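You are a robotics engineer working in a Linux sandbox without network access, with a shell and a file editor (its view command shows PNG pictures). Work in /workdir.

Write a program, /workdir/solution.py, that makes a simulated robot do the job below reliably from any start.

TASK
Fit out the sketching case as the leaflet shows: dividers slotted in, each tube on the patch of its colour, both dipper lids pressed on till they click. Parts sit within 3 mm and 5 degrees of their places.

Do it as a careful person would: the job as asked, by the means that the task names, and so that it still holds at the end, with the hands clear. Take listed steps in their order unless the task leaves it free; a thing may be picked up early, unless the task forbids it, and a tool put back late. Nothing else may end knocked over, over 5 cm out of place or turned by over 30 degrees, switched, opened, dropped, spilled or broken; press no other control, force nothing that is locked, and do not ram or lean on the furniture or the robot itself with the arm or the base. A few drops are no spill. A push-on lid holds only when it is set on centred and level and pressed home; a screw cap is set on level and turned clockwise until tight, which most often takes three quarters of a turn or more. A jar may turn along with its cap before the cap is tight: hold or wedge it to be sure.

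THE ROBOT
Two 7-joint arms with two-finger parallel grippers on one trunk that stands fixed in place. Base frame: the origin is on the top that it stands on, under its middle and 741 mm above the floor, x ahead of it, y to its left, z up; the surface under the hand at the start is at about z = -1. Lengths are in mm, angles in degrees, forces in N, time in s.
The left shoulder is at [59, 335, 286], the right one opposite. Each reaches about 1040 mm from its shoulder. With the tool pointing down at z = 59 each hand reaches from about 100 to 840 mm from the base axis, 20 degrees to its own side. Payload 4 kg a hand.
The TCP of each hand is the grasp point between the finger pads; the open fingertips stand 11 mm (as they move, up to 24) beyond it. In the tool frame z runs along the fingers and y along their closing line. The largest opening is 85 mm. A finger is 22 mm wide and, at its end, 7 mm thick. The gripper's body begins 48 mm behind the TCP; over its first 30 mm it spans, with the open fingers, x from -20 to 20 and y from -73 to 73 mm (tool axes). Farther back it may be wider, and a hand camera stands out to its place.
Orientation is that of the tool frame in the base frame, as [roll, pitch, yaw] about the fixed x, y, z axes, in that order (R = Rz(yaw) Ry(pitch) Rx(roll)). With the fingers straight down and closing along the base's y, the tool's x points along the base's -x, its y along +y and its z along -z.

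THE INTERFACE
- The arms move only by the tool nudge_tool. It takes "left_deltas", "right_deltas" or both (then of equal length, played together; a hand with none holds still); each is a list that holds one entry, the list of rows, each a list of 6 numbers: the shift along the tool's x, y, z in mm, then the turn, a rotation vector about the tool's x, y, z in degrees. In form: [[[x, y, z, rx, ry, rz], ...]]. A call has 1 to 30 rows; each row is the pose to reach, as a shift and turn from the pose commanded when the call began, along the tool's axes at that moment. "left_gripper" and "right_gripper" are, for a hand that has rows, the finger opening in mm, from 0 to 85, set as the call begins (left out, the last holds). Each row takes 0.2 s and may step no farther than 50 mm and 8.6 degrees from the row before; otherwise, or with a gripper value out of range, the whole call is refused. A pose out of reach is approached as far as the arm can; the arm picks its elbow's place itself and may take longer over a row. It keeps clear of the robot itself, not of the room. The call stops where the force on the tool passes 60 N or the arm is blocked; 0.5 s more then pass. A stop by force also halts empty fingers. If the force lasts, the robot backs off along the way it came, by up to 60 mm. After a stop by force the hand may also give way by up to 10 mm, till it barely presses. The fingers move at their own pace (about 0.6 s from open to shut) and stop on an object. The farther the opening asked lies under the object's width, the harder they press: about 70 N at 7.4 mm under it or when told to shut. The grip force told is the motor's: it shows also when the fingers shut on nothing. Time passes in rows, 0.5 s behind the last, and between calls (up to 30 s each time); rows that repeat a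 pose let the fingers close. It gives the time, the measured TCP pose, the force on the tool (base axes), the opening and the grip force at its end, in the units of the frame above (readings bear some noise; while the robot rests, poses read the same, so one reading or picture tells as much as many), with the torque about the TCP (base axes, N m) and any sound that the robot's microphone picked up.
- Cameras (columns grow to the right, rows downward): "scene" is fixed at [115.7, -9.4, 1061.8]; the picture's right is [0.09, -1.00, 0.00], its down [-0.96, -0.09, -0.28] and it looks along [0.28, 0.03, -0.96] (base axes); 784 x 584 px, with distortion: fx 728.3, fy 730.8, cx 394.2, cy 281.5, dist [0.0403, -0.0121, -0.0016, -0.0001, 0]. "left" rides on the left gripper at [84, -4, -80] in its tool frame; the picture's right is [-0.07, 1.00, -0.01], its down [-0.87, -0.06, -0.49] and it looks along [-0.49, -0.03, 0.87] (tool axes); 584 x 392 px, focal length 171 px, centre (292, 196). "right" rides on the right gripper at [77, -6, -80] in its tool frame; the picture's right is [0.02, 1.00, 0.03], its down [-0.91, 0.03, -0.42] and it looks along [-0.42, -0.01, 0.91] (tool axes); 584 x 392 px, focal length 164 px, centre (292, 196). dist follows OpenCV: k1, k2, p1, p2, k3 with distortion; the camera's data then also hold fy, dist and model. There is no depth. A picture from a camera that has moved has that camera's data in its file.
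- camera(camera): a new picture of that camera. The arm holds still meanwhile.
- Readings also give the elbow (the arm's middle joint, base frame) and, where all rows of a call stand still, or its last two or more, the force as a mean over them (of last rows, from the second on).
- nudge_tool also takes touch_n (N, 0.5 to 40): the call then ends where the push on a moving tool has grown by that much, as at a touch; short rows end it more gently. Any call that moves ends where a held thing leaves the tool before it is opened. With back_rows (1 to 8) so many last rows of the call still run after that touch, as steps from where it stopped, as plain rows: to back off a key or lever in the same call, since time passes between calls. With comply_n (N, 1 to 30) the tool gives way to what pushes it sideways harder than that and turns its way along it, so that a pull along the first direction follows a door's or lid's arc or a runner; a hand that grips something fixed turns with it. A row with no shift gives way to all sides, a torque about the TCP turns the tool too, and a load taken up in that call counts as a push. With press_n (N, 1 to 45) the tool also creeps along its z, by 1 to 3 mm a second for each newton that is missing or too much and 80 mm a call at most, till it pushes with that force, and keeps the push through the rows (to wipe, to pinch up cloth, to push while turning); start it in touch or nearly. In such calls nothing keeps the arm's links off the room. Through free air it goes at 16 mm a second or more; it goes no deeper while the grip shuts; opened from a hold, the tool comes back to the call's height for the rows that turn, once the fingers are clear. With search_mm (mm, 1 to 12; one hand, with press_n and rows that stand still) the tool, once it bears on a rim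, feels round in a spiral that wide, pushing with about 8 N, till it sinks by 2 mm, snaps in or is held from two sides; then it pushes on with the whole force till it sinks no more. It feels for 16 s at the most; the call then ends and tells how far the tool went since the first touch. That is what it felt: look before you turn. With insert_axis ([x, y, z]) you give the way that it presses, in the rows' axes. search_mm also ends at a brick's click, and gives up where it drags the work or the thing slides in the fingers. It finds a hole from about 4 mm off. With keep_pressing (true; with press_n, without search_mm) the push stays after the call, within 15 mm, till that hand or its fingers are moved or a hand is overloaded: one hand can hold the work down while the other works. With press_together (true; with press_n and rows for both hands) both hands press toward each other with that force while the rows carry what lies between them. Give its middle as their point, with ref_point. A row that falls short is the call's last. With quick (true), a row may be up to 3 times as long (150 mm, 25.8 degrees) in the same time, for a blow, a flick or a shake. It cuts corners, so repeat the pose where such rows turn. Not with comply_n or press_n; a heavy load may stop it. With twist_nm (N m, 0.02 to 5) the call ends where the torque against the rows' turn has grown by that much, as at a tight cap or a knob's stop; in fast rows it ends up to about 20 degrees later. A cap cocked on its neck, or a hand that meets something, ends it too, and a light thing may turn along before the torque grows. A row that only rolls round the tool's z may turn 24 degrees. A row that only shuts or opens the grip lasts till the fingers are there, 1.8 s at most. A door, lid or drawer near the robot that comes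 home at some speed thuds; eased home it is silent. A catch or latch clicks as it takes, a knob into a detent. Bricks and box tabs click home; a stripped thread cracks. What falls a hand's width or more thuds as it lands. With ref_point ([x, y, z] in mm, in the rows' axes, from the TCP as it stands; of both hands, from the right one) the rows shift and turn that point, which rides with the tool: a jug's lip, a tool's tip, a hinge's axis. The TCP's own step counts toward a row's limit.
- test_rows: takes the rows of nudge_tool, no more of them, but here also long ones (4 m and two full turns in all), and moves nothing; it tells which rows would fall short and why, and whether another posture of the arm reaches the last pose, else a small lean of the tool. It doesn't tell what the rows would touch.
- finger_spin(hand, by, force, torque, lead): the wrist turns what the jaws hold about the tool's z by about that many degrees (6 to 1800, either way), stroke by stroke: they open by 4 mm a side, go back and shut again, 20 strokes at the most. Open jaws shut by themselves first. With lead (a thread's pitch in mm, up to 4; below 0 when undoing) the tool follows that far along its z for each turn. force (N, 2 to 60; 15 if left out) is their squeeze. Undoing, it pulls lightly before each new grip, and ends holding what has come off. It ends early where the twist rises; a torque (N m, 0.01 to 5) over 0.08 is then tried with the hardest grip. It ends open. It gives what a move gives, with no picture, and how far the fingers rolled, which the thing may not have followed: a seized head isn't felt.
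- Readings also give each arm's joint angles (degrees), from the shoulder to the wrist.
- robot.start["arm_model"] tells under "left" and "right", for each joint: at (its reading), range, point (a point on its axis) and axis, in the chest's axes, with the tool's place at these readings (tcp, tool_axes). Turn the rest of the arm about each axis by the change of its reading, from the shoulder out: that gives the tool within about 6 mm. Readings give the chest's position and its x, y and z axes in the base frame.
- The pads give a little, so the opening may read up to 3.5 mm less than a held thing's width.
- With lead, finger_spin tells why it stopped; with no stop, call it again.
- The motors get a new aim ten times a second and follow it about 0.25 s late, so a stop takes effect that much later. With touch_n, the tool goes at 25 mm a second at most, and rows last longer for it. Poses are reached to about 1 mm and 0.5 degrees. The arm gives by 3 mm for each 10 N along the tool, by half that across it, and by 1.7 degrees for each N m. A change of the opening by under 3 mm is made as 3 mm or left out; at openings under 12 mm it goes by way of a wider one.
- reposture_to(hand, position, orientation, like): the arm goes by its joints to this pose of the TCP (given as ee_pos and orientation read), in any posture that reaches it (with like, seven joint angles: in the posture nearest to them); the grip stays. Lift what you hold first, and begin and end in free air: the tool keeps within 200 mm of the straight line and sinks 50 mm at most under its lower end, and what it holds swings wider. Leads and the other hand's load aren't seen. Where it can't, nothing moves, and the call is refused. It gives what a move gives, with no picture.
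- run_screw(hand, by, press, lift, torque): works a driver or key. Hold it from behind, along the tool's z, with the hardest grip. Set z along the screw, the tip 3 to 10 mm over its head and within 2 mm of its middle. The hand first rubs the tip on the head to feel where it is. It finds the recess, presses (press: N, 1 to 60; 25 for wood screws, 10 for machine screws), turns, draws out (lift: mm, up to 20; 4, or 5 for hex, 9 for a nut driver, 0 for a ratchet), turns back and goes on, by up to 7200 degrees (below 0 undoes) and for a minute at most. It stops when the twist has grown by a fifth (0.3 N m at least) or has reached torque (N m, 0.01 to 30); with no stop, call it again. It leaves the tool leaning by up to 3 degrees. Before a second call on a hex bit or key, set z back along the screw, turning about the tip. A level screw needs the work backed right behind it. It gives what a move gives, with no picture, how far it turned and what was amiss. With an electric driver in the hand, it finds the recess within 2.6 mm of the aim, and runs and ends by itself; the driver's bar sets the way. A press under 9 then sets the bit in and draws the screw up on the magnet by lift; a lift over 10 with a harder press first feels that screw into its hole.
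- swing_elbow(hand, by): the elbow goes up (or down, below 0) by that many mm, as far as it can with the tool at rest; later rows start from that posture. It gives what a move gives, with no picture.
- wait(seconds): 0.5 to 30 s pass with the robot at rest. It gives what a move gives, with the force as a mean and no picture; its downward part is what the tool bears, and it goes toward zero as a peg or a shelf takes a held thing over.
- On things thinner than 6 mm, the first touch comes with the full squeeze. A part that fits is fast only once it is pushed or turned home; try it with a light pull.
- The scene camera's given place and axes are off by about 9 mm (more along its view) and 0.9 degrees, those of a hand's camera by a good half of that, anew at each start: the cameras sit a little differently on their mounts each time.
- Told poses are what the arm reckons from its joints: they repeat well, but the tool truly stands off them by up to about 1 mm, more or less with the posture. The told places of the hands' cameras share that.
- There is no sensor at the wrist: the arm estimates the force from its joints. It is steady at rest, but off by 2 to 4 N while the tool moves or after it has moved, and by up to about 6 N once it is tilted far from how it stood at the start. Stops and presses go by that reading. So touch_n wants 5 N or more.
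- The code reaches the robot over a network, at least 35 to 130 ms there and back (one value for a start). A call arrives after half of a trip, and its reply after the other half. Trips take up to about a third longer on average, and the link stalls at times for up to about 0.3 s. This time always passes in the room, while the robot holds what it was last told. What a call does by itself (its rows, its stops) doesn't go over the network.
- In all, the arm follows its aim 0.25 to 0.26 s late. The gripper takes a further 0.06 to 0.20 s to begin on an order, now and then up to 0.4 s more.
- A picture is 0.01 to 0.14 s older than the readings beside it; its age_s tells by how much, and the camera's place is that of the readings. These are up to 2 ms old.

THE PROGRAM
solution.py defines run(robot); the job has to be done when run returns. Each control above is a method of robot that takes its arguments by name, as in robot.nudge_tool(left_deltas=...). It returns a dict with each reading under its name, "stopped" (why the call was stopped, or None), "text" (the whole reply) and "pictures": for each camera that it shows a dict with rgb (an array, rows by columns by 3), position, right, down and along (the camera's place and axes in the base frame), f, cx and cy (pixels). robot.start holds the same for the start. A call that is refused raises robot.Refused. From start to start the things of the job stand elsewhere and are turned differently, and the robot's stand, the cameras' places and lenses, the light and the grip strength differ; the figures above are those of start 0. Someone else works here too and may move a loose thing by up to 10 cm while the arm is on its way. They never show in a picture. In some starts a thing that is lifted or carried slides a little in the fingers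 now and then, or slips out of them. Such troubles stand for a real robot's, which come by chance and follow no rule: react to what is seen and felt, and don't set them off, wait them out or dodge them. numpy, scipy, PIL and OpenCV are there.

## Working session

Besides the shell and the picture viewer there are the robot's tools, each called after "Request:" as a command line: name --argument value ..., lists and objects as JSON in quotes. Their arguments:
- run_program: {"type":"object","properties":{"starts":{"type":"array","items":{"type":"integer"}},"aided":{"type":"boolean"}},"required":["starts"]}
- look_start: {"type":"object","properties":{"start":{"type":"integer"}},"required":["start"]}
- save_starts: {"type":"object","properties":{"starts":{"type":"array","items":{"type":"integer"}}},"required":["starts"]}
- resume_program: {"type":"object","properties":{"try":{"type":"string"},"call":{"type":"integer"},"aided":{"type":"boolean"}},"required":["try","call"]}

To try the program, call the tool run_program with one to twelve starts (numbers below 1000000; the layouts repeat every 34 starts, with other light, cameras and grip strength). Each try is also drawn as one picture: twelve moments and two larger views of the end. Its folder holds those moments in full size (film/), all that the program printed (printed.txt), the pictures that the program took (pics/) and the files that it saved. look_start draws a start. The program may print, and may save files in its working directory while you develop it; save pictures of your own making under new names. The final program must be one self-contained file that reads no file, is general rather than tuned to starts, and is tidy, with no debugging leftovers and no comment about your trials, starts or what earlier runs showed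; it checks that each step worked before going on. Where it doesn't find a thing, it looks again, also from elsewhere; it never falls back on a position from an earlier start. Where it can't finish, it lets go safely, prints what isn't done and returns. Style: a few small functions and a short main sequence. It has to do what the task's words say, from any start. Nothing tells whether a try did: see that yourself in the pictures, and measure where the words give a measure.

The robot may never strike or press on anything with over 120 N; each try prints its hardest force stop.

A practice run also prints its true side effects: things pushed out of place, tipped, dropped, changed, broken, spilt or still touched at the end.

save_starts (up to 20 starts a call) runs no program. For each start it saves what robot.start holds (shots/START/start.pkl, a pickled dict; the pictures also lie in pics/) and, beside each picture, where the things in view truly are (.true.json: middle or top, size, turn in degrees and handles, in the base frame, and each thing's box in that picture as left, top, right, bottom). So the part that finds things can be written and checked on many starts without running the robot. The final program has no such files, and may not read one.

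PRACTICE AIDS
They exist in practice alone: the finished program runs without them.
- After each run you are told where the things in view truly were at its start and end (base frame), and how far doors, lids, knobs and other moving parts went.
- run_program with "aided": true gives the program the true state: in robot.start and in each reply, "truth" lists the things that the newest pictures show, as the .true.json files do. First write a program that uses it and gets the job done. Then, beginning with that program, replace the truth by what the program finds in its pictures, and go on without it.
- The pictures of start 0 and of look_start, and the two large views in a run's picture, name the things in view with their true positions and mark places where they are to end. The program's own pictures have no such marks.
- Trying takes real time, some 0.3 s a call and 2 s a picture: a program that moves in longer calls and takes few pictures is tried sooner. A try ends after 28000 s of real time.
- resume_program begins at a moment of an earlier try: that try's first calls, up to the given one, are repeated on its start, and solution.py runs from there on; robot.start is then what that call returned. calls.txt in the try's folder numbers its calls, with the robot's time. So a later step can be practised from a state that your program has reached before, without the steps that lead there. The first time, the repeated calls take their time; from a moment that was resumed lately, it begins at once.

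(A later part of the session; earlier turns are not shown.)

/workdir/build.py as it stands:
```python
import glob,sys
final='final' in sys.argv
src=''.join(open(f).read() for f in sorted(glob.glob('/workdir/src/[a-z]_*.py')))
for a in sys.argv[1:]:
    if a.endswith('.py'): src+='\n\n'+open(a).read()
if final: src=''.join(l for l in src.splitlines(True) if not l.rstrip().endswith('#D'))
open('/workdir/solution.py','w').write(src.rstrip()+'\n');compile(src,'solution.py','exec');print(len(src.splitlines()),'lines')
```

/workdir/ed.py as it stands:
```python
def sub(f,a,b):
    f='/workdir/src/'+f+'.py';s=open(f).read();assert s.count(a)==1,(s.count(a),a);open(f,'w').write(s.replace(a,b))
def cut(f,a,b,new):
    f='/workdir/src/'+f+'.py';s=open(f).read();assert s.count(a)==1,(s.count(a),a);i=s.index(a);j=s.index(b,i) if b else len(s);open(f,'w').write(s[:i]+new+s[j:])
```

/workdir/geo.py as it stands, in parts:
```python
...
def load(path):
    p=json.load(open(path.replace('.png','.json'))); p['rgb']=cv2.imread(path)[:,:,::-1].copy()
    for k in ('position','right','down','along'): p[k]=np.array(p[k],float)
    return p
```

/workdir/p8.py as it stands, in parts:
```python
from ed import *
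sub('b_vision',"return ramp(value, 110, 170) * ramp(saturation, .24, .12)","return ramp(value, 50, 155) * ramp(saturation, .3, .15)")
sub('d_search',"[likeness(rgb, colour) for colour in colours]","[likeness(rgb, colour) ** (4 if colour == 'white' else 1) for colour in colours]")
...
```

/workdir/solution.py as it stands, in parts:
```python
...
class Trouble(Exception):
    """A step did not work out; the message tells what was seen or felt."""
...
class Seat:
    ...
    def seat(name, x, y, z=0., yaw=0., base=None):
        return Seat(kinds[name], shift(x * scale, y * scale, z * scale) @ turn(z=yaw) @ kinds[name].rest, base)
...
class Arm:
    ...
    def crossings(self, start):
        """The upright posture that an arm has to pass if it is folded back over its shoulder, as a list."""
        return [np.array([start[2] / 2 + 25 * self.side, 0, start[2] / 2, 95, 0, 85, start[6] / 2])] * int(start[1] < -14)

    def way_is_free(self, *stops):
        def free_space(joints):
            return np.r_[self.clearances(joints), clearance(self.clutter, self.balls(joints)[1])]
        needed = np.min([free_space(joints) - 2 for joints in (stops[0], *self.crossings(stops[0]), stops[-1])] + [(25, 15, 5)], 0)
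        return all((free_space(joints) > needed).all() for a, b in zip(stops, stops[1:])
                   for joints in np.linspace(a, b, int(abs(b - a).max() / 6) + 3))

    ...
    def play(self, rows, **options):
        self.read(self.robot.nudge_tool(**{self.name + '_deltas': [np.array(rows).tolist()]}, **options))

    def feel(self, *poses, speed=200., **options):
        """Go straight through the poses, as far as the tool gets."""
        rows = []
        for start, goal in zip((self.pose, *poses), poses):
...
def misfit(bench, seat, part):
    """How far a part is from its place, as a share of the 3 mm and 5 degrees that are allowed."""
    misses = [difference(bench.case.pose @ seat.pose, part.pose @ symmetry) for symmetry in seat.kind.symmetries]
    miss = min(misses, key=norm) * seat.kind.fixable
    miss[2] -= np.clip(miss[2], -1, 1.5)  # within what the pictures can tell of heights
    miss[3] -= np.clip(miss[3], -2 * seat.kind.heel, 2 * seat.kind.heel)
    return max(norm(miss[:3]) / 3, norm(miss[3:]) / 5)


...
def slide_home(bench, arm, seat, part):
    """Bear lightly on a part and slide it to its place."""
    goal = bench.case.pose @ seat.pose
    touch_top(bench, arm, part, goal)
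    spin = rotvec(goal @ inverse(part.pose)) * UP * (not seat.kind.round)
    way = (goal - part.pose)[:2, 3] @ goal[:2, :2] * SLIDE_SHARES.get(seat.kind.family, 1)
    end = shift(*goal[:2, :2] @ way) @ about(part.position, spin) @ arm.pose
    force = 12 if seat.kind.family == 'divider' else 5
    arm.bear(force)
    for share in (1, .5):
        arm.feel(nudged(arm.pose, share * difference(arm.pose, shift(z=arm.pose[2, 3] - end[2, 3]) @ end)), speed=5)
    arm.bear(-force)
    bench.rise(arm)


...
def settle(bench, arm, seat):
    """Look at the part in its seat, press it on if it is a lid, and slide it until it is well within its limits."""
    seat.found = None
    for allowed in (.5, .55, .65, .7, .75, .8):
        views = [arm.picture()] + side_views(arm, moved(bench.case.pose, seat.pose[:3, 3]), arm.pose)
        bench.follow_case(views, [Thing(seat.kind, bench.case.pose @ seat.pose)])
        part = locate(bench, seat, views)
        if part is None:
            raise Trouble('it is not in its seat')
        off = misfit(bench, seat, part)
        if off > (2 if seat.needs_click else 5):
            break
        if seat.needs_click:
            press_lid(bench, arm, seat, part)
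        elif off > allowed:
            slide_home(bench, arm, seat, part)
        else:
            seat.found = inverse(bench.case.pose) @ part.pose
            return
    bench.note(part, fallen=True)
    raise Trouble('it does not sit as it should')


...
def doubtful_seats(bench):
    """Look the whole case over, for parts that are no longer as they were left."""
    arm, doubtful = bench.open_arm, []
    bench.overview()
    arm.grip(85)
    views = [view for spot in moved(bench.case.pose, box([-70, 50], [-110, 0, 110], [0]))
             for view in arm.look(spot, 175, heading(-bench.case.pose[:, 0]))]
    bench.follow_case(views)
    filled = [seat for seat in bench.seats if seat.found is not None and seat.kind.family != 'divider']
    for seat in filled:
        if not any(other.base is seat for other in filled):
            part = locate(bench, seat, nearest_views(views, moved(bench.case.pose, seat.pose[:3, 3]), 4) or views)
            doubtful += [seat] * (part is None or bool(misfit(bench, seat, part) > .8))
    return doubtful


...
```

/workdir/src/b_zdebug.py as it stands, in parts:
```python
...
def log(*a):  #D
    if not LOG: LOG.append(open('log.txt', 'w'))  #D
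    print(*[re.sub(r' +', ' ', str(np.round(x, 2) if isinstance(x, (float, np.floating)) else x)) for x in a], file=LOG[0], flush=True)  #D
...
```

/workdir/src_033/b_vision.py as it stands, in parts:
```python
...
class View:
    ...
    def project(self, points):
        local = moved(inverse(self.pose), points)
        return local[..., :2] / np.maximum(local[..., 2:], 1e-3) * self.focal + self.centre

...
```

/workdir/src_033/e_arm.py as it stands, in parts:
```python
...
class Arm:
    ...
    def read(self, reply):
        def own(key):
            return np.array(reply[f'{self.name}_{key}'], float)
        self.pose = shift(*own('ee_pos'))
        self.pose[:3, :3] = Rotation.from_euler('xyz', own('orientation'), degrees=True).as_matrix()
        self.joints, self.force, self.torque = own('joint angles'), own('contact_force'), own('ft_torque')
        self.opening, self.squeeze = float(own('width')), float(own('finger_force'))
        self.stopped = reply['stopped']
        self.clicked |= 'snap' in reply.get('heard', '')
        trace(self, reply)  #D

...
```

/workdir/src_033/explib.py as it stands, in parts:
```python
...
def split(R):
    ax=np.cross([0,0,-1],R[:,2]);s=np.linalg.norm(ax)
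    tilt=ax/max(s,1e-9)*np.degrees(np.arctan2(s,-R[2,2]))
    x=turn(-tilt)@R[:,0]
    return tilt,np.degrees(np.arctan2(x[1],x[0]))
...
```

View /workdir/v/s.png

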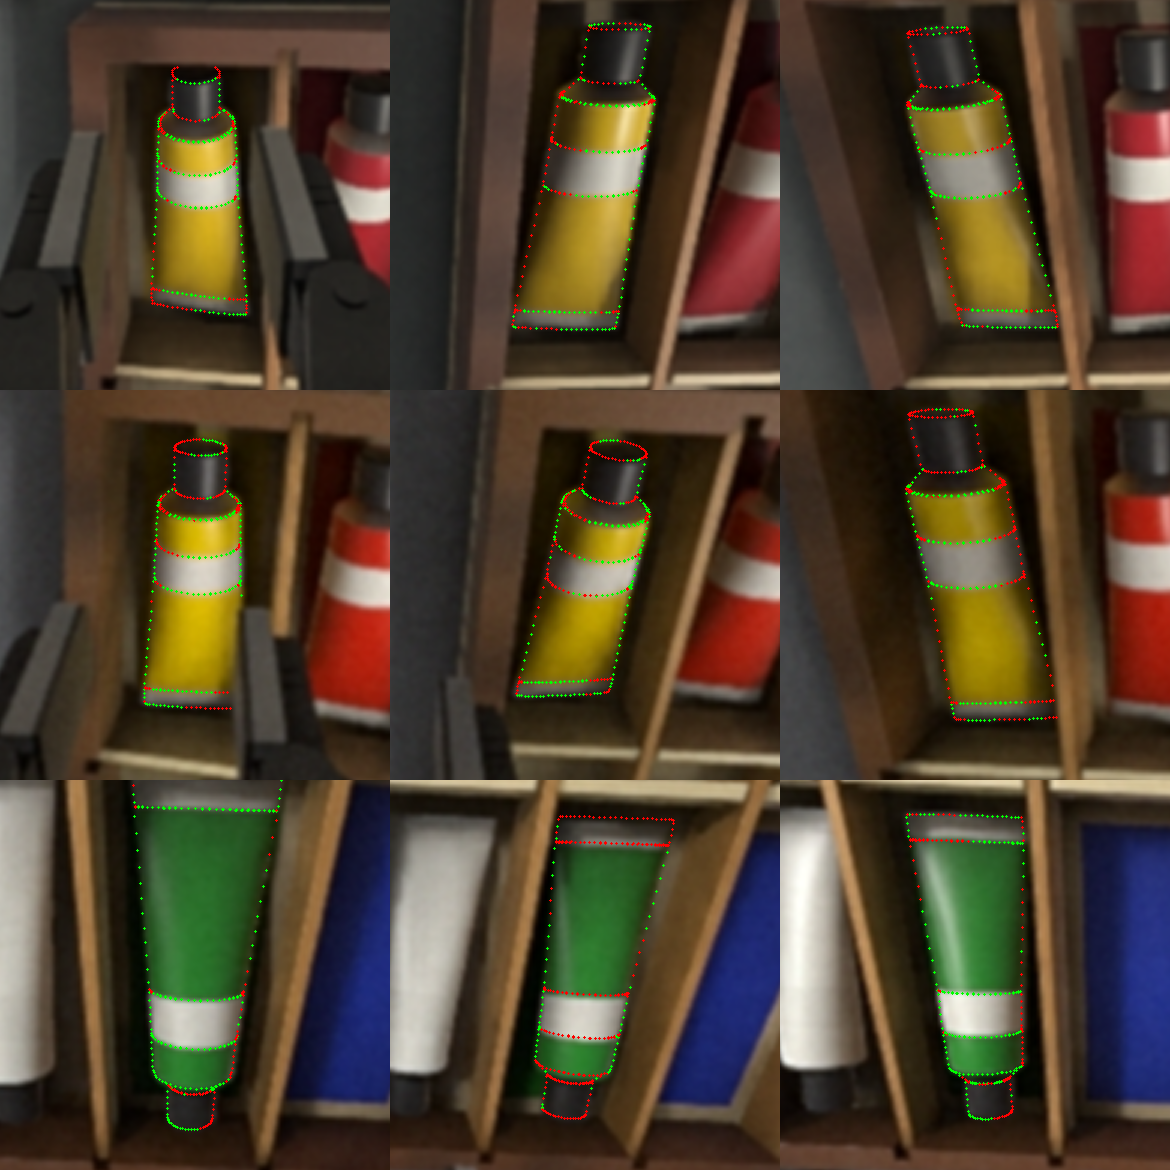

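```bash
cd /workdir && cat > t82.py <<'E'
import pickle,numpy as np
R,meta=pickle.load(open('tubes.pkl','rb'))
sg=np.sign(R[:,6]+R[:,12]+5*(R[:,2]-R[:,8]-.2))
for h in (0,4,6,8,11.5):
    y=R[:,1]+sg*h*np.sin(np.radians(7));e=np.hypot(R[:,0]-.6,y)
    print(h,'sd y %.2f'%y.std(),'top',np.sort(e)[-8:].round(1))
e=np.hypot(R[:,3],R[:,4]);print('est',np.sort(e)[-12:].round(1));e=np.hypot(R[:,9],R[:,10]);print('review',np.sort(e)[-16:].round(1))
print('yaw',np.sort(abs(R[:,2]))[-8:].round(1),[ (meta[i][:2],R[i,[2,6,8,14]].round(1)) for i in np.argsort(abs(R[:,2]))[-3:]])
E
python3 t82.py; for r in runs/034_*; do grep -c "^SEAT .* tube" $r/log.txt; done | tr '\n' ' '
```

```text
0 sd y 1.10 top [2.3 2.4 2.4 2.5 2.5 2.7 2.8 2.9]
4 sd y 0.90 top [2.4 2.4 2.5 2.6 2.6 2.7 2.7 3.3]
6 sd y 0.88 top [2.5 2.5 2.5 2.6 2.8 2.8 2.9 3.6]
8 sd y 0.93 top [2.4 2.7 2.7 2.8 2.9 3.  3.2 3.8]
11.5 sd y 1.15 top [2.8 3.  3.  3.  3.2 3.4 3.6 4.2]
est [1.6 1.6 1.6 1.7 1.7 1.8 1.9 1.9 1.9 2.  2.  2.2]
review [1.7 1.8 1.8 1.8 1.8 1.8 1.8 1.8 1.8 1.9 1.9 2.2 2.3 2.4 2.4 2.4]
yaw [2.4 2.4 2.4 2.5 2.6 2.7 2.8 4.5] [(('034_start136', 'white tube'), array([2.7, 4.9, 0.9, 1.3])), (('034_start158', 'white tube'), array([ 2.8, -1.2,  1.5,  1.4])), (('029_start73', 'blue tube'), array([-4.5, -1. , -2.4, -3.4]))]
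15 15 12 14 11 18 14 10 15 11 13 13 
```

```bash
cd /workdir && cat > t83.py <<'E'
import glob,re,sys,numpy as np
np.set_printoptions(suppress=True,precision=2,linewidth=200)
first=[];after=[]
for f in sorted(glob.glob(f'runs/{sys.argv[1]}/log.txt')):
    for blk in open(f).read().split('==== review')[0].split('====')[1:]:
        m=[np.array(x.split(),float) for x in re.findall(r'SEAT \w+ tube \[(.*?)\]',blk)]
        if m: first.append(m[0]);after+=[np.r_[a[[0,1,5]],b[[0,1,5]],a[3],b[3]] for a,b in zip(m,m[1:])]
first=np.array(first);after=np.array(after)
print(len(first),'first',np.median(first,0)[[0,1,5]],first.std(0)[[0,1,5]]);print(len(after),'after',after.mean(0),after.std(0))
print('\n'.join(' | '.join('%4.1f %4.1f r%3.0f> %4.1f %4.1f r%3.0f'%tuple(r[[0,1,6,3,4,7]]) for r in rows) for rows in np.array_split(after[np.argsort(after[:,1])],len(after)//4+1)))
E
python3 t83.py '03[34]_*'
```

```text
115 first [-0.14  0.03  0.37] [1.09 1.74 1.88]
80 after [-0.5  -0.05 -0.24 -0.68 -0.39 -0.28  1.    1.49] [1.31 2.25 2.3  0.62 1.14 1.42 3.89 3.66]
 2.4 -4.8 r  3> -0.5  2.0 r -3 | -1.4 -3.8 r  4> -1.3 -1.6 r  5 | -1.8 -3.4 r  2> -0.4  0.3 r -0 | -0.7 -3.3 r  2> -1.0 -0.9 r  1
 0.4 -3.1 r  6> -0.7  1.3 r  5 | -0.7 -3.0 r  3> -1.0  0.2 r  5 |  0.2 -2.9 r  4> -1.4 -0.8 r  4 | -0.2 -2.8 r  4>  0.3 -1.2 r  6
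-0.7 -2.8 r  4>  0.1 -0.7 r  4 |  0.5 -2.7 r  3> -1.6 -1.4 r  3 | -0.7 -2.7 r  6> -0.5  0.1 r  6 |  1.7 -2.7 r -1> -0.5 -0.9 r  2
-0.1 -2.6 r -0> -0.4 -0.7 r -1 | -0.4 -2.6 r  5> -0.6 -0.9 r  6 |  0.3 -2.5 r  8>  0.9 -1.3 r  7 | -1.0 -2.2 r  4> -1.1 -0.3 r  5
 0.3 -2.1 r  6> -0.8 -0.5 r  8 | -1.4 -2.1 r  7> -0.8 -1.1 r  6 | -0.1 -2.1 r  5> -1.6 -0.6 r  4 |  0.9 -2.0 r  6> -0.4  1.1 r  7
 0.1 -1.8 r  5> -2.1 -1.2 r  2 |  0.6 -1.8 r  6> -2.1  3.8 r -2 | -0.8 -1.7 r  1> -0.3 -0.4 r  0 |  0.2 -1.6 r  3> -0.8 -0.6 r  5
-1.3 -1.6 r  5> -0.3 -0.8 r  5 |  0.1 -1.6 r  4> -0.8 -1.0 r  2 |  0.6 -1.6 r  7> -1.5  0.1 r  7 |  0.0 -1.6 r  4> -0.3 -0.3 r  4
-4.4 -1.6 r  4> -0.5 -0.8 r  3 |  0.5 -1.6 r  4> -0.8 -0.8 r  3 | -0.3 -1.5 r  3> -0.6 -0.9 r  2 | -1.6 -1.4 r  3> -0.9  1.1 r  5
-1.3 -1.2 r  1> -0.1 -1.1 r  2 | -2.1 -1.2 r  2> -1.8  0.6 r  2 | -0.6 -1.1 r  2> -1.2 -0.3 r  4 | -1.7 -0.9 r  5>  0.5  0.1 r  5
-2.4 -0.7 r -5> -0.9 -0.5 r -4 | -1.6 -0.6 r  4> -1.7 -0.9 r  5 | -1.1 -0.4 r  5> -0.3  0.4 r  6 |  1.9 -0.0 r  2> -1.3 -1.2 r  1
-1.1 -0.0 r  5> -0.3 -0.7 r  3 | -1.9  0.2 r -2> -0.3  1.0 r  7 | -1.6  0.3 r  3> -1.2  1.6 r -3 | -1.1  0.3 r  4>  0.4  1.5 r  4
 1.4  0.8 r  6> -0.9 -1.0 r  4 | -0.9  0.8 r -7> -0.3 -0.8 r -5 |  2.3  0.9 r -2>  0.0 -0.8 r -0 | -2.7  1.0 r  6> -1.1  0.2 r  2
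-1.4  1.1 r -2> -0.4 -2.6 r  5 |  1.0  1.2 r -5> -0.7  0.4 r -4 | -2.7  1.2 r  3>  0.0  1.4 r  2 |  0.4  1.5 r  4> -0.4 -0.2 r  3
 1.3  1.6 r  0> -0.1 -2.6 r -0 |  0.3  1.6 r -1> -0.5 -0.8 r -1 | -0.2  1.6 r -7> -0.7 -0.4 r -6 | -1.2  1.6 r -3> -1.1 -0.0 r  5
-0.1  1.6 r -1>  0.1  0.8 r -1 | -2.4  1.7 r -4> -0.7  1.0 r -3 | -0.5  1.8 r -3> -1.4  0.1 r -3 | -0.8  1.8 r -3>  0.3  0.6 r -4
 0.0  1.9 r -3> -1.4 -3.8 r  4 | -1.2  1.9 r -2> -0.7  0.0 r -4 |  0.5  2.0 r -6> -0.4 -0.5 r -5 | -0.5  2.0 r -3>  0.0  0.1 r -3
-0.1  2.0 r -4> -1.4 -0.5 r -4 | -1.2  2.1 r  1> -1.1  0.3 r  4 | -1.4  2.2 r -2>  0.1 -1.2 r -2 |  0.5  2.3 r -4> -0.6 -0.6 r -5
 0.3  2.3 r -2> -0.7 -0.3 r -1 |  0.5  2.5 r -4>  0.5 -2.7 r  3 |  0.9  2.6 r -3> -0.4  0.1 r -2
 0.0  2.7 r -1> -1.1 -1.1 r  0 | -0.2  2.9 r -0> -0.3 -1.5 r  0 |  2.3  2.9 r -9> -1.9  0.2 r -2
 0.6  3.4 r -2> -0.7 -3.3 r  2 | -3.0  3.5 r -1> -0.8 -1.7 r  1 | -3.0  3.6 r -4> -0.9 -0.1 r -5
-2.1  3.8 r -2> -1.4 -0.7 r -1 | -0.2  4.0 r -1> -0.1 -0.1 r -0 | -3.0  4.8 r -1> -0.5 -0.2 r -0
```

```bash
cd /workdir && cat > e4.py <<'E'
from ed import *
sub('i_job', "    miss[3] -= np.clip(miss[3], -2 * seat.kind.heel, 2 * seat.kind.heel)\n",
"""    if seat.kind.heel:  # its top and its underside lie to either side of its axis
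        miss[1], miss[3] = abs(miss[1]) + .5, max(0, abs(miss[3]) - 2 * seat.kind.heel)
""")
sub('i_job', "(.5, .55, .65, .7, .75, .8):", "(.5, .55, .6, .65, .7, .75, .8, .85):")
sub('i_job', "misfit(bench, seat, part) > .8))", "misfit(bench, seat, part) > .75))")
sub('i_job', "SLIDE_SHARES.get(seat.kind.family, 1)\n", "SLIDE_SHARES.get(seat.kind.family, 1)\n    way[0] += .6 * (seat.kind.family == 'tube')  # it slips back down its own slope\n")
E
python3 e4.py && python3 build.py final && awk 'length>130' solution.py | wc -l && awk 'length>120' solution.py | wc -l && grep -n "STATE\|log(\|dump(\|true_\|sabotage\|pickle\|#D" solution.py; python3 -m pyflakes solution.py 2>&1 | head; sed -n 1,330p solution.py
```

```text
1877 lines
1
27
python3.13: No module named pyflakes
"""Fit out the sketching case.

Every part is found by fitting its shape to the edges in the hand cameras' pictures. It is
looked at again before it is gripped, in the fingers, and once it has been set down.
Lengths are in mm, angles in degrees; a pose is a 4 x 4 matrix.
"""
import collections
import contextlib
import functools
import itertools

import cv2
import numpy as np
from scipy.spatial import ConvexHull
from scipy.spatial.transform import Rotation

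UP = np.array([0., 0., 1.])


class Trouble(Exception):
    """A step did not work out; the message tells what was seen or felt."""


# ---------------------------------------------------------------- geometry

def shift(x=0., y=0., z=0.):
    pose = np.eye(4)
    pose[:3, 3] = x, y, z
    return pose


def turn(x=0., y=0., z=0.):
    pose = np.eye(4)
    pose[:3, :3] = cv2.Rodrigues(np.radians([x, y, z], dtype=float))[0]
    return pose


def about(point, angles):
    return shift(*point) @ turn(*angles) @ shift(*-point)


def rotvec(pose):
    return Rotation.from_matrix(pose[:3, :3]).as_rotvec(degrees=True)


def inverse(pose):
    return np.linalg.inv(pose)


def moved(pose, points):
    return np.asarray(points, float) @ pose[:3, :3].T + pose[:3, 3]


def norm(vectors):
    return np.linalg.norm(vectors, axis=-1)


def unit(vectors):
    return vectors / np.maximum(norm(vectors), 1e-9)[..., None]


def heading(vector):
    return np.degrees(np.arctan2(vector[1], vector[0]))


def wrap(angle):
    return (angle + 180) % 360 - 180


def ramp(value, zero, one):
    return np.clip((value - zero) / (one - zero), 0, 1)


def swing(a, b):
    """The least turn that takes direction a to direction b, as a rotation vector."""
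    axis = np.cross(a, b)
    return unit(axis) * np.degrees(np.arctan2(norm(axis), np.dot(a, b)))


def cheapest(options):
    return sorted(options, key=lambda option: option[0])


def box(xs, ys, zs):
    return np.array(list(itertools.product(xs, ys, zs)), float)


def lathe(*rings, sides=24):
    """Corners of a body round the z axis, from rings of (z, radius) or (z, radius in x, radius in y)."""
    angles = np.linspace(0, 2 * np.pi, sides, endpoint=False)
    return np.array([[ring[1] * np.cos(a), ring[-1] * np.sin(a), ring[0]] for ring in rings for a in angles])


class Shape:
    """A union of convex solids, each given as (colour, corners), with sample points on their edges."""

    def __init__(self, solids, scale=1.):
        self.colours = [colour for colour, _ in solids]
        self.hulls = [ConvexHull(scale * np.array(corners)) for _, corners in solids]
        faces = [np.unique(hull.equations.round(6), axis=0) for hull in self.hulls]
        self.faces = np.vstack(faces)
        self.first_faces = np.cumsum([0] + [len(f) for f in faces[:-1]])
        self.corners = np.vstack([hull.points for hull in self.hulls])
        samples = [(k, *sample) for k, hull in enumerate(self.hulls) for sample in self.edge_samples(hull)]
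        owner, points, along, sides, spacing = map(np.array, zip(*samples))
        keep = ((self.distances(points) < .02).sum(1) == 1) & np.array([bool(c) for c in self.colours])[owner]
        self.owner, self.points, self.along, self.sides, self.spacing = (
            a[keep] for a in (owner, points, along, sides, spacing))
        self.sharp = (self.sides[:, 0] * self.sides[:, 1]).sum(1) < .6

    @staticmethod
    def edge_samples(hull):
        for face, k in zip(*np.nonzero(hull.neighbors > np.arange(len(hull.simplices))[:, None])):
            sides = hull.equations[[face, hull.neighbors[face, k]], :3]
            if sides[0] @ sides[1] < .99999:
                a, b = hull.points[np.delete(hull.simplices[face], k)]
                count = int(np.ceil(norm(b - a) ** .65))
                for part in (np.arange(count) + .5) / count:
                    yield a + (b - a) * part, unit(b - a), sides, norm(b - a) / count

    def distances(self, points):
        """About how far each point lies outside each solid."""
        return np.maximum.reduceat(points @ self.faces[:, :3].T + self.faces[:, 3], self.first_faces, 1)

    def free_share(self, starts, ends, margin):
        """The share of each straight way that is covered before it meets a solid, grown by the margin."""
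        a, b = (points @ self.faces[:, :3].T + (self.faces[:, 3] - margin) for points in (starts, ends))
        crossing = a / np.where(a == b, 1e-9, a - b)
        enter = np.maximum.reduceat(np.where(a > 0, np.where(b > 0, 2, crossing), 0), self.first_faces, 1)
        leave = np.minimum.reduceat(np.where((a <= 0) & (b > 0), crossing, 1), self.first_faces, 1)
        return np.where(enter < leave, enter, 1).min(1)


class Thing:
    """A shape at a pose, with how well pictures bore out its outline, alone and together with its colour."""

    def __init__(self, shape, pose):
        self.shape, self.pose, self.outlined, self.support = shape, pose, 0., 0.
        self.fallen, self.set_aside, self.last_seen, self.before = False, False, 0, None

    @property
    def position(self):
        return self.pose[:3, 3]

    def distance(self, points):
        return self.shape.distances(moved(inverse(self.pose), points)).min(1)

    def free_share(self, starts, ends, margin):
        back = inverse(self.pose)
        return self.shape.free_share(moved(back, starts), moved(back, ends), margin)

    def hides(self, eye, points, margin=-.05):
        return self.free_share(eye, points, margin) < 1


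# ---------------------------------------------------------------- pictures

HUES = {  # hue, its tolerance, least saturation, greatest saturation
    'yellow': (50, 12, .5, 1), 'red': (1, 15, .47, 1), 'blue': (232, 22, .35, 1), 'green': (120, 28, .3, 1),
    'pink': (338, 20, .15, .65), 'teal': (180, 22, .3, 1), 'orange': (34, 12, .5, 1), 'maroon': (348, 21, .35, .68),
    'birch': (40, 16, .12, .55), 'beech': (28, 12, .36, 1), 'walnut': (18, 20, .25, 1), 'brass': (37, 14, .42, 1)}


def fingertip(opening):
    """How far the fingertips stand beyond the TCP."""
    return 24.5 - 13 * ((opening - 12) / 73) ** 2


@functools.lru_cache
def gripper(opening):
    """The gripper's shape in the tool's frame."""
    inner, tip = opening / 2, fingertip(opening)
    pad = np.r_[box([-11.2, 11.2], [inner, inner + 7.5], [tip, tip - 38]), box([-7.5, 7.5], [inner + 14], [tip - 5, tip - 38])]
    outer = np.r_[box([-14, 14], [inner + 7, inner + 15], [tip - 31]), box([-15, 15], [inner + 7, 63 + opening / 7], [-52, -72])]
    link = np.r_[box([-20, 20], [inner + 1, inner + 13], [tip - 40, tip - 48]), box([-20, 20], [7, 19], [-70])]
    body = np.r_[box([-20, 20], [-40, 40], [-50]), box([-38, 38], [-45, 45], [-85, -140])]
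    return Shape([(None, body)] + [(None, solid * [1, side, 1]) for solid in (pad, outer, link) for side in (-1, 1)])


def likeness(rgb, colour):
    """How well pixels match a named colour, from 0 to 1."""
    hsv = cv2.cvtColor(np.float32(rgb).reshape(1, -1, 3), cv2.COLOR_RGB2HSV).reshape(rgb.shape)
    hue, saturation, value = np.moveaxis(hsv, -1, 0)
    if colour == 'black':
        return ramp(value, 105, 65) * ramp(saturation * value, 32, 16)
    if colour == 'white':
        return ramp(value, 50, 155) * ramp(saturation, .3, .15)
    if colour == 'steel':
        return ramp(saturation * value, 50, 25)
    middle, spread, least, most = HUES[colour]
    return (ramp(abs(wrap(hue - middle)), 1.5 * spread, .7 * spread) * ramp(value, 12, 30)
            * ramp(saturation, least - .08, least + .08) * ramp(saturation, most + .16, most))


class View:
    """A picture, with the place it was taken from and the things that block it."""

    def __init__(self, picture, lens, *blockers):
        self.lens, self.blockers = lens, blockers
        self.focal, self.centre = picture['f'], np.array([picture['cx'], picture['cy']]) - .5
        self.rgb = cv2.GaussianBlur(np.float32(picture['rgb']), (0, 0), .7)
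        self.told = shift(*picture['position'])
        self.told[:3, :3] = np.transpose([picture['right'], picture['down'], picture['along']])

    @property
    def pose(self):
        return self.told @ self.lens.mount

    def project(self, points):
        local = moved(inverse(self.pose), points)
        return local[..., :2] / np.maximum(local[..., 2:], 1e-3) * self.focal + self.centre

    def sees(self, points, others=()):
        pixels = self.project(points)
        seen = ((pixels > 3) & (pixels < np.array(self.rgb.shape[1::-1]) - 4)).all(1)
        for thing in (*self.blockers, *others):
            seen[seen] = ~thing.hides(self.pose[:3, 3], points[seen], .6)
        return seen

    def colours(self, pixels):
        pixels = np.float32(np.clip(pixels, -9, 9999))
        rgb = cv2.remap(self.rgb, pixels, None, cv2.INTER_CUBIC, borderMode=cv2.BORDER_REPLICATE)
        return rgb.clip(0, 255) * self.lens.balance

    def shows(self, points):
        return self.colours(self.project(points))


class Lens:
    """What has been learnt about a camera: its offset from the told place, and its white balance."""

    def __init__(self):
        self.mount, self.balance = np.eye(4), np.ones(3, np.float32)


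class Outline:
    """The edges of a thing that show in a view, each sample matched to the best edge near it in the picture."""

    def __init__(self, thing, view, reach, others=()):
        shape, eye = thing.shape, view.pose[:3, 3]
        facing = np.einsum('nkj,nj->nk', shape.sides, moved(inverse(thing.pose), eye) - shape.points) > 0
        rim = facing[:, 0] != facing[:, 1]
        index = np.flatnonzero(rim | facing.all(1) & shape.sharp & (reach < 2.5))
        points = moved(thing.pose, shape.points[index])
        seen = view.sees(points, others) & ~thing.hides(eye, points)
        index, self.points, self.view = index[seen], points[seen], view
        self.index, self.rim, self.pixels = index, rim[index], view.project(self.points)
        step = view.project(moved(thing.pose, shape.points[index] + .1 * shape.along[index])) - self.pixels
        out = view.project(moved(thing.pose, shape.points[index] + .1 * shape.sides[index].sum(1))) - self.pixels
        self.across = unit(step)[:, ::-1] * [1, -1]
        self.across *= np.where((self.across * out).sum(1) < 0, -1, 1)[:, None]
        self.length = np.minimum(10 * norm(step) * shape.spacing[index], 2.) / 2
        self.offset = self.strength = self.match = np.zeros(len(index))
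        self.colours = np.array(shape.colours)[shape.owner[index]]
        if len(index):
            self.search(unit(step), reach)

    def search(self, along, reach):
        offsets = np.arange(-reach - 2.5, reach + 2.6, .5)
        line = self.pixels[:, None] + offsets[:, None] * self.across[:, None]
        before, middle, after = (self.view.colours(line + k * along[:, None]) for k in (-1, 0, 1))
        rgb = (before + middle + after) / 3
        like = np.zeros(rgb.shape[:2])
        for colour in set(self.colours):
            like[self.colours == colour] = likeness(rgb[self.colours == colour], colour)
        slope = norm(rgb[:, 4:-2] - rgb[:, 2:-4])
        left, peak, right = slope[:, :-2], slope[:, 1:-1], slope[:, 2:]
        clear = np.maximum(peak - .7 * norm(after - before)[:, 4:-4], 0) * (peak >= left) * (peak > right)
        strength = clear ** 2 / (clear ** 2 + 50)
        inside, outside, offsets = like[:, :-8], like[:, 8:], offsets[4:-4]
        fitting = np.where(self.rim[:, None], (.15 + inside) * (1.3 - outside), 1)
        merit = strength * clear ** .3 * fitting * np.exp(-.5 * (offsets / reach) ** 2)
        best = np.arange(len(merit)), merit.argmax(1)
        bend = np.minimum(left[best] - 2 * peak[best] + right[best], -1e-6)
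        self.offset = offsets[best[1]] + np.clip(.25 * (left[best] - right[best]) / bend, -.25, .25)
        self.strength, self.match = strength[best], inside[best]

    def gradients(self):
        """Pixels across the edge for each mm that a sample point moves along the base's axes."""
        pose = self.view.pose
        local = moved(inverse(pose), self.points)
        inward = -(self.across * local[:, :2]).sum(1) / local[:, 2]
        return (np.c_[self.across, inward] * self.view.focal / local[:, 2:]) @ pose[:3, :3].T


def sensitivity(pose, points, gradients):
    """Pixels across each edge for a mm or degree that the points move along or about the pose's axes."""
    local = gradients @ pose[:3, :3]
    return np.c_[local, np.radians(np.cross(moved(inverse(pose), points), local))]


def nudged(pose, step):
    return pose @ shift(*step[:3]) @ turn(*step[3:6])


def difference(a, b):
    """The step that nudges pose a to pose b."""
    relative = inverse(a) @ b
    return np.r_[relative[:3, 3], rotvec(relative)]


def robust_step(rows, outlines, reach, drift, leeway):
    """The step that best explains the outlines' offsets, the unknowns being expected within their leeway."""
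    offsets = np.concatenate([o.offset for o in outlines])
    trust = np.concatenate([o.length * o.strength * (.3 + .7 * o.match) for o in outlines])
    stiffness, step = 1 / np.square(leeway), np.zeros(len(leeway))
    for tolerance in np.geomspace(reach / 1.5, max(reach / 6, .3), 5):
        weighted = rows.T * trust / (1 + ((offsets - rows @ step) / tolerance) ** 2) ** 2
        step = np.linalg.solve(weighted @ rows + np.diag(stiffness), weighted @ offsets - stiffness * drift)
    return step


def fit(shape, pose, views, leeway, reaches=(6, 4, 3, 2, 1.5), others=()):
    """The thing near a pose that best fits the views; its edges are sought within ever fewer pixels."""
    thing = Thing(shape, pose)
    for reach in reaches:
        outlines = [Outline(thing, view, reach, others) for view in views]
        rows = np.vstack([sensitivity(thing.pose, o.points, o.gradients()) for o in outlines])
        step = robust_step(rows, outlines, reach, difference(pose, thing.pose), leeway)
        thing.pose = nudged(thing.pose, step)
    misfit = np.concatenate([o.offset for o in outlines]) - rows @ step
    length = np.concatenate([o.length * o.rim for o in outlines])
    borne = np.concatenate([o.strength * (.1 + .9 * o.match) for o in outlines]) * ramp(abs(misfit), 1.2, .5)
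    main = length * np.concatenate([o.colours == shape.colours[0] for o in outlines])
    coloured = np.concatenate([o.match for o in outlines]) @ main / (main.sum() + .1)
    thing.outlined = borne @ length / (length.sum() + 5)
    thing.support = thing.outlined * ramp(coloured, 0, .4)
    return thing
```

```bash
cd /workdir && cat > e4.py <<'E'
from ed import *
sub('e_arm', """        self.read(self.robot.nudge_tool(**{self.name + '_deltas': [np.array(rows).tolist()]}, **options))
""", """        try:
            self.read(self.robot.nudge_tool(**{self.name + '_deltas': [np.array(rows).tolist()]}, **options))
        except self.robot.Refused as refusal:
            raise Trouble(f'the move was refused: {refusal}') from refusal
""")
sub('e_arm', """        needed = np.min([free_space(joints) - 2 for joints in (stops[0], *self.crossings(stops[0]), stops[-1])] + [(25, 15, 5)], 0)
""", """        given = stops[0], *self.crossings(stops[0]), stops[-1]
        needed = np.min([free_space(joints) - 2 for joints in given] + [(25, 15, 5)], 0)
""")
E
python3 e4.py && python3 build.py final && awk 'length>130' solution.py; cat > unused.py <<'E'
import ast,re,builtins,collections
s=open('solution.py').read();t=ast.parse(s)
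words=collections.Counter(re.findall(r'\w+',s))
defs=set()
for n in ast.walk(t):
    if isinstance(n,(ast.FunctionDef,ast.ClassDef)): defs.add(n.name)
    if isinstance(n,ast.Name) and isinstance(n.ctx,ast.Store): defs.add(n.id)
    if isinstance(n,ast.arg): defs.add(n.arg)
    if isinstance(n,ast.ExceptHandler) and n.name: defs.add(n.name)
    if isinstance(n,ast.alias): defs.add(n.asname or n.name)
loads={n.id for n in ast.walk(t) if isinstance(n,ast.Name) and isinstance(n.ctx,ast.Load)}
al={n.attr for n in ast.walk(t) if isinstance(n,ast.Attribute) and isinstance(n.ctx,ast.Load)}
st={n.attr for n in ast.walk(t) if isinstance(n,ast.Attribute) and isinstance(n.ctx,ast.Store)}
print('undefined',loads-defs-set(dir(builtins)));print('unused',defs-loads-al);print('attrs never read',st-al)
print([l.strip() for l in s.splitlines() if '#' in l and not l.startswith('# ---')])
E
python3 unused.py
```

```text
1881 lines
undefined set()
unused {'run', '_'}
attrs never read {'torque', 'index'}
['HUES = {  # hue, its tolerance, least saturation, greatest saturation', "# The case's frame lies in the middle of its floor, x away from the handle, y toward the yellow patch.", 'GRIPS = {  # squeeze below the width, height of the fingertips, places along the part (best first), rolls', 'PRESSES = {  # where the fingertips bear on a part, if not shut on its middle: along it, height, lean, opening', "self.rest, self.heel = self.resting(slope), 6 * (self.family == 'tube')  # a tube heels over to either side", 'NEARNESS = 2e-6, 2e-5  # solid angles of a square mm at which a view counts not at all, and in full', "elif only_rolled and ground:  # a slim part's roll shows poorly in its outline", '[45, 0, -185, 45], [92, -4, -92, 26]], float)  # balls round the wrist and camera: x, y, z, radius', 'LINK_RADII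 = 62, 61, 60, 59, 62, 76, 58, 52, 50, 49, 52  # from the shoulder to the wrist', 'JOINT_STIFFNESS, TOOL_GIVE = 1.28e6, .3  # N mm per radian, mm per N', "if not self.held and 'left the tool' in (self.stopped or ''):  # the fingers had only borne on something", "(-70, -330, 90), (-190, -310, 90), (-200, -180, 90), (-190, -50, 90)]  # x, y, the camera's side", 'SEEN_WELL, SURE = .3, .55  # supports', 'with contextlib.suppress(Trouble):  # the other arm may have to make way first', "return False  # they stand upright only there; elsewhere the board's edge may look like one", 'HOVER, LET_GO = 55, 3  # height from which a part is looked at; least opening beyond its width to let it go', 'BACK_OFF = 70  # how far a hand draws back from the other one', 'REGRASP = 38  # the cost of setting a part aside to take it anew, where each mm that it has to drop costs 1', "offset = np.eye(4)  # between the two arms' reckonings", "SLIDE_SHARES = {'tube': (1.1, .78), 'sponge': 1.6}  # of the way to go: a tube rolls on sideways, a sponge springs back", 'miss[2] -= np.clip(miss[2], -1, 1.5)  # within what the pictures can tell of heights', 'if seat.kind.heel:  # its top and its underside lie to either side of its axis', "way[0] += .6 * (seat.kind.family == 'tube')  # it slips back down its own slope"]
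```

```bash
cd /workdir && cat > e4.py <<'E'
from ed import *
sub('e_arm', "        self.joints, self.force, self.torque = own('joint angles'), own('contact_force'), own('ft_torque')\n",
"        self.joints, self.force = own('joint angles'), own('contact_force')\n        self.torque = own('ft_torque')  #D\n")
sub('b_vision', "        self.index, self.rim, self.pixels = index, rim[index], view.project(self.points)\n",
"        self.rim, self.pixels = rim[index], view.project(self.points)\n        self.index = index  #D\n")
E
python3 e4.py && python3 build.py && rm -rf src_035 && cp -r src src_035
```

```text
1974 lines
```

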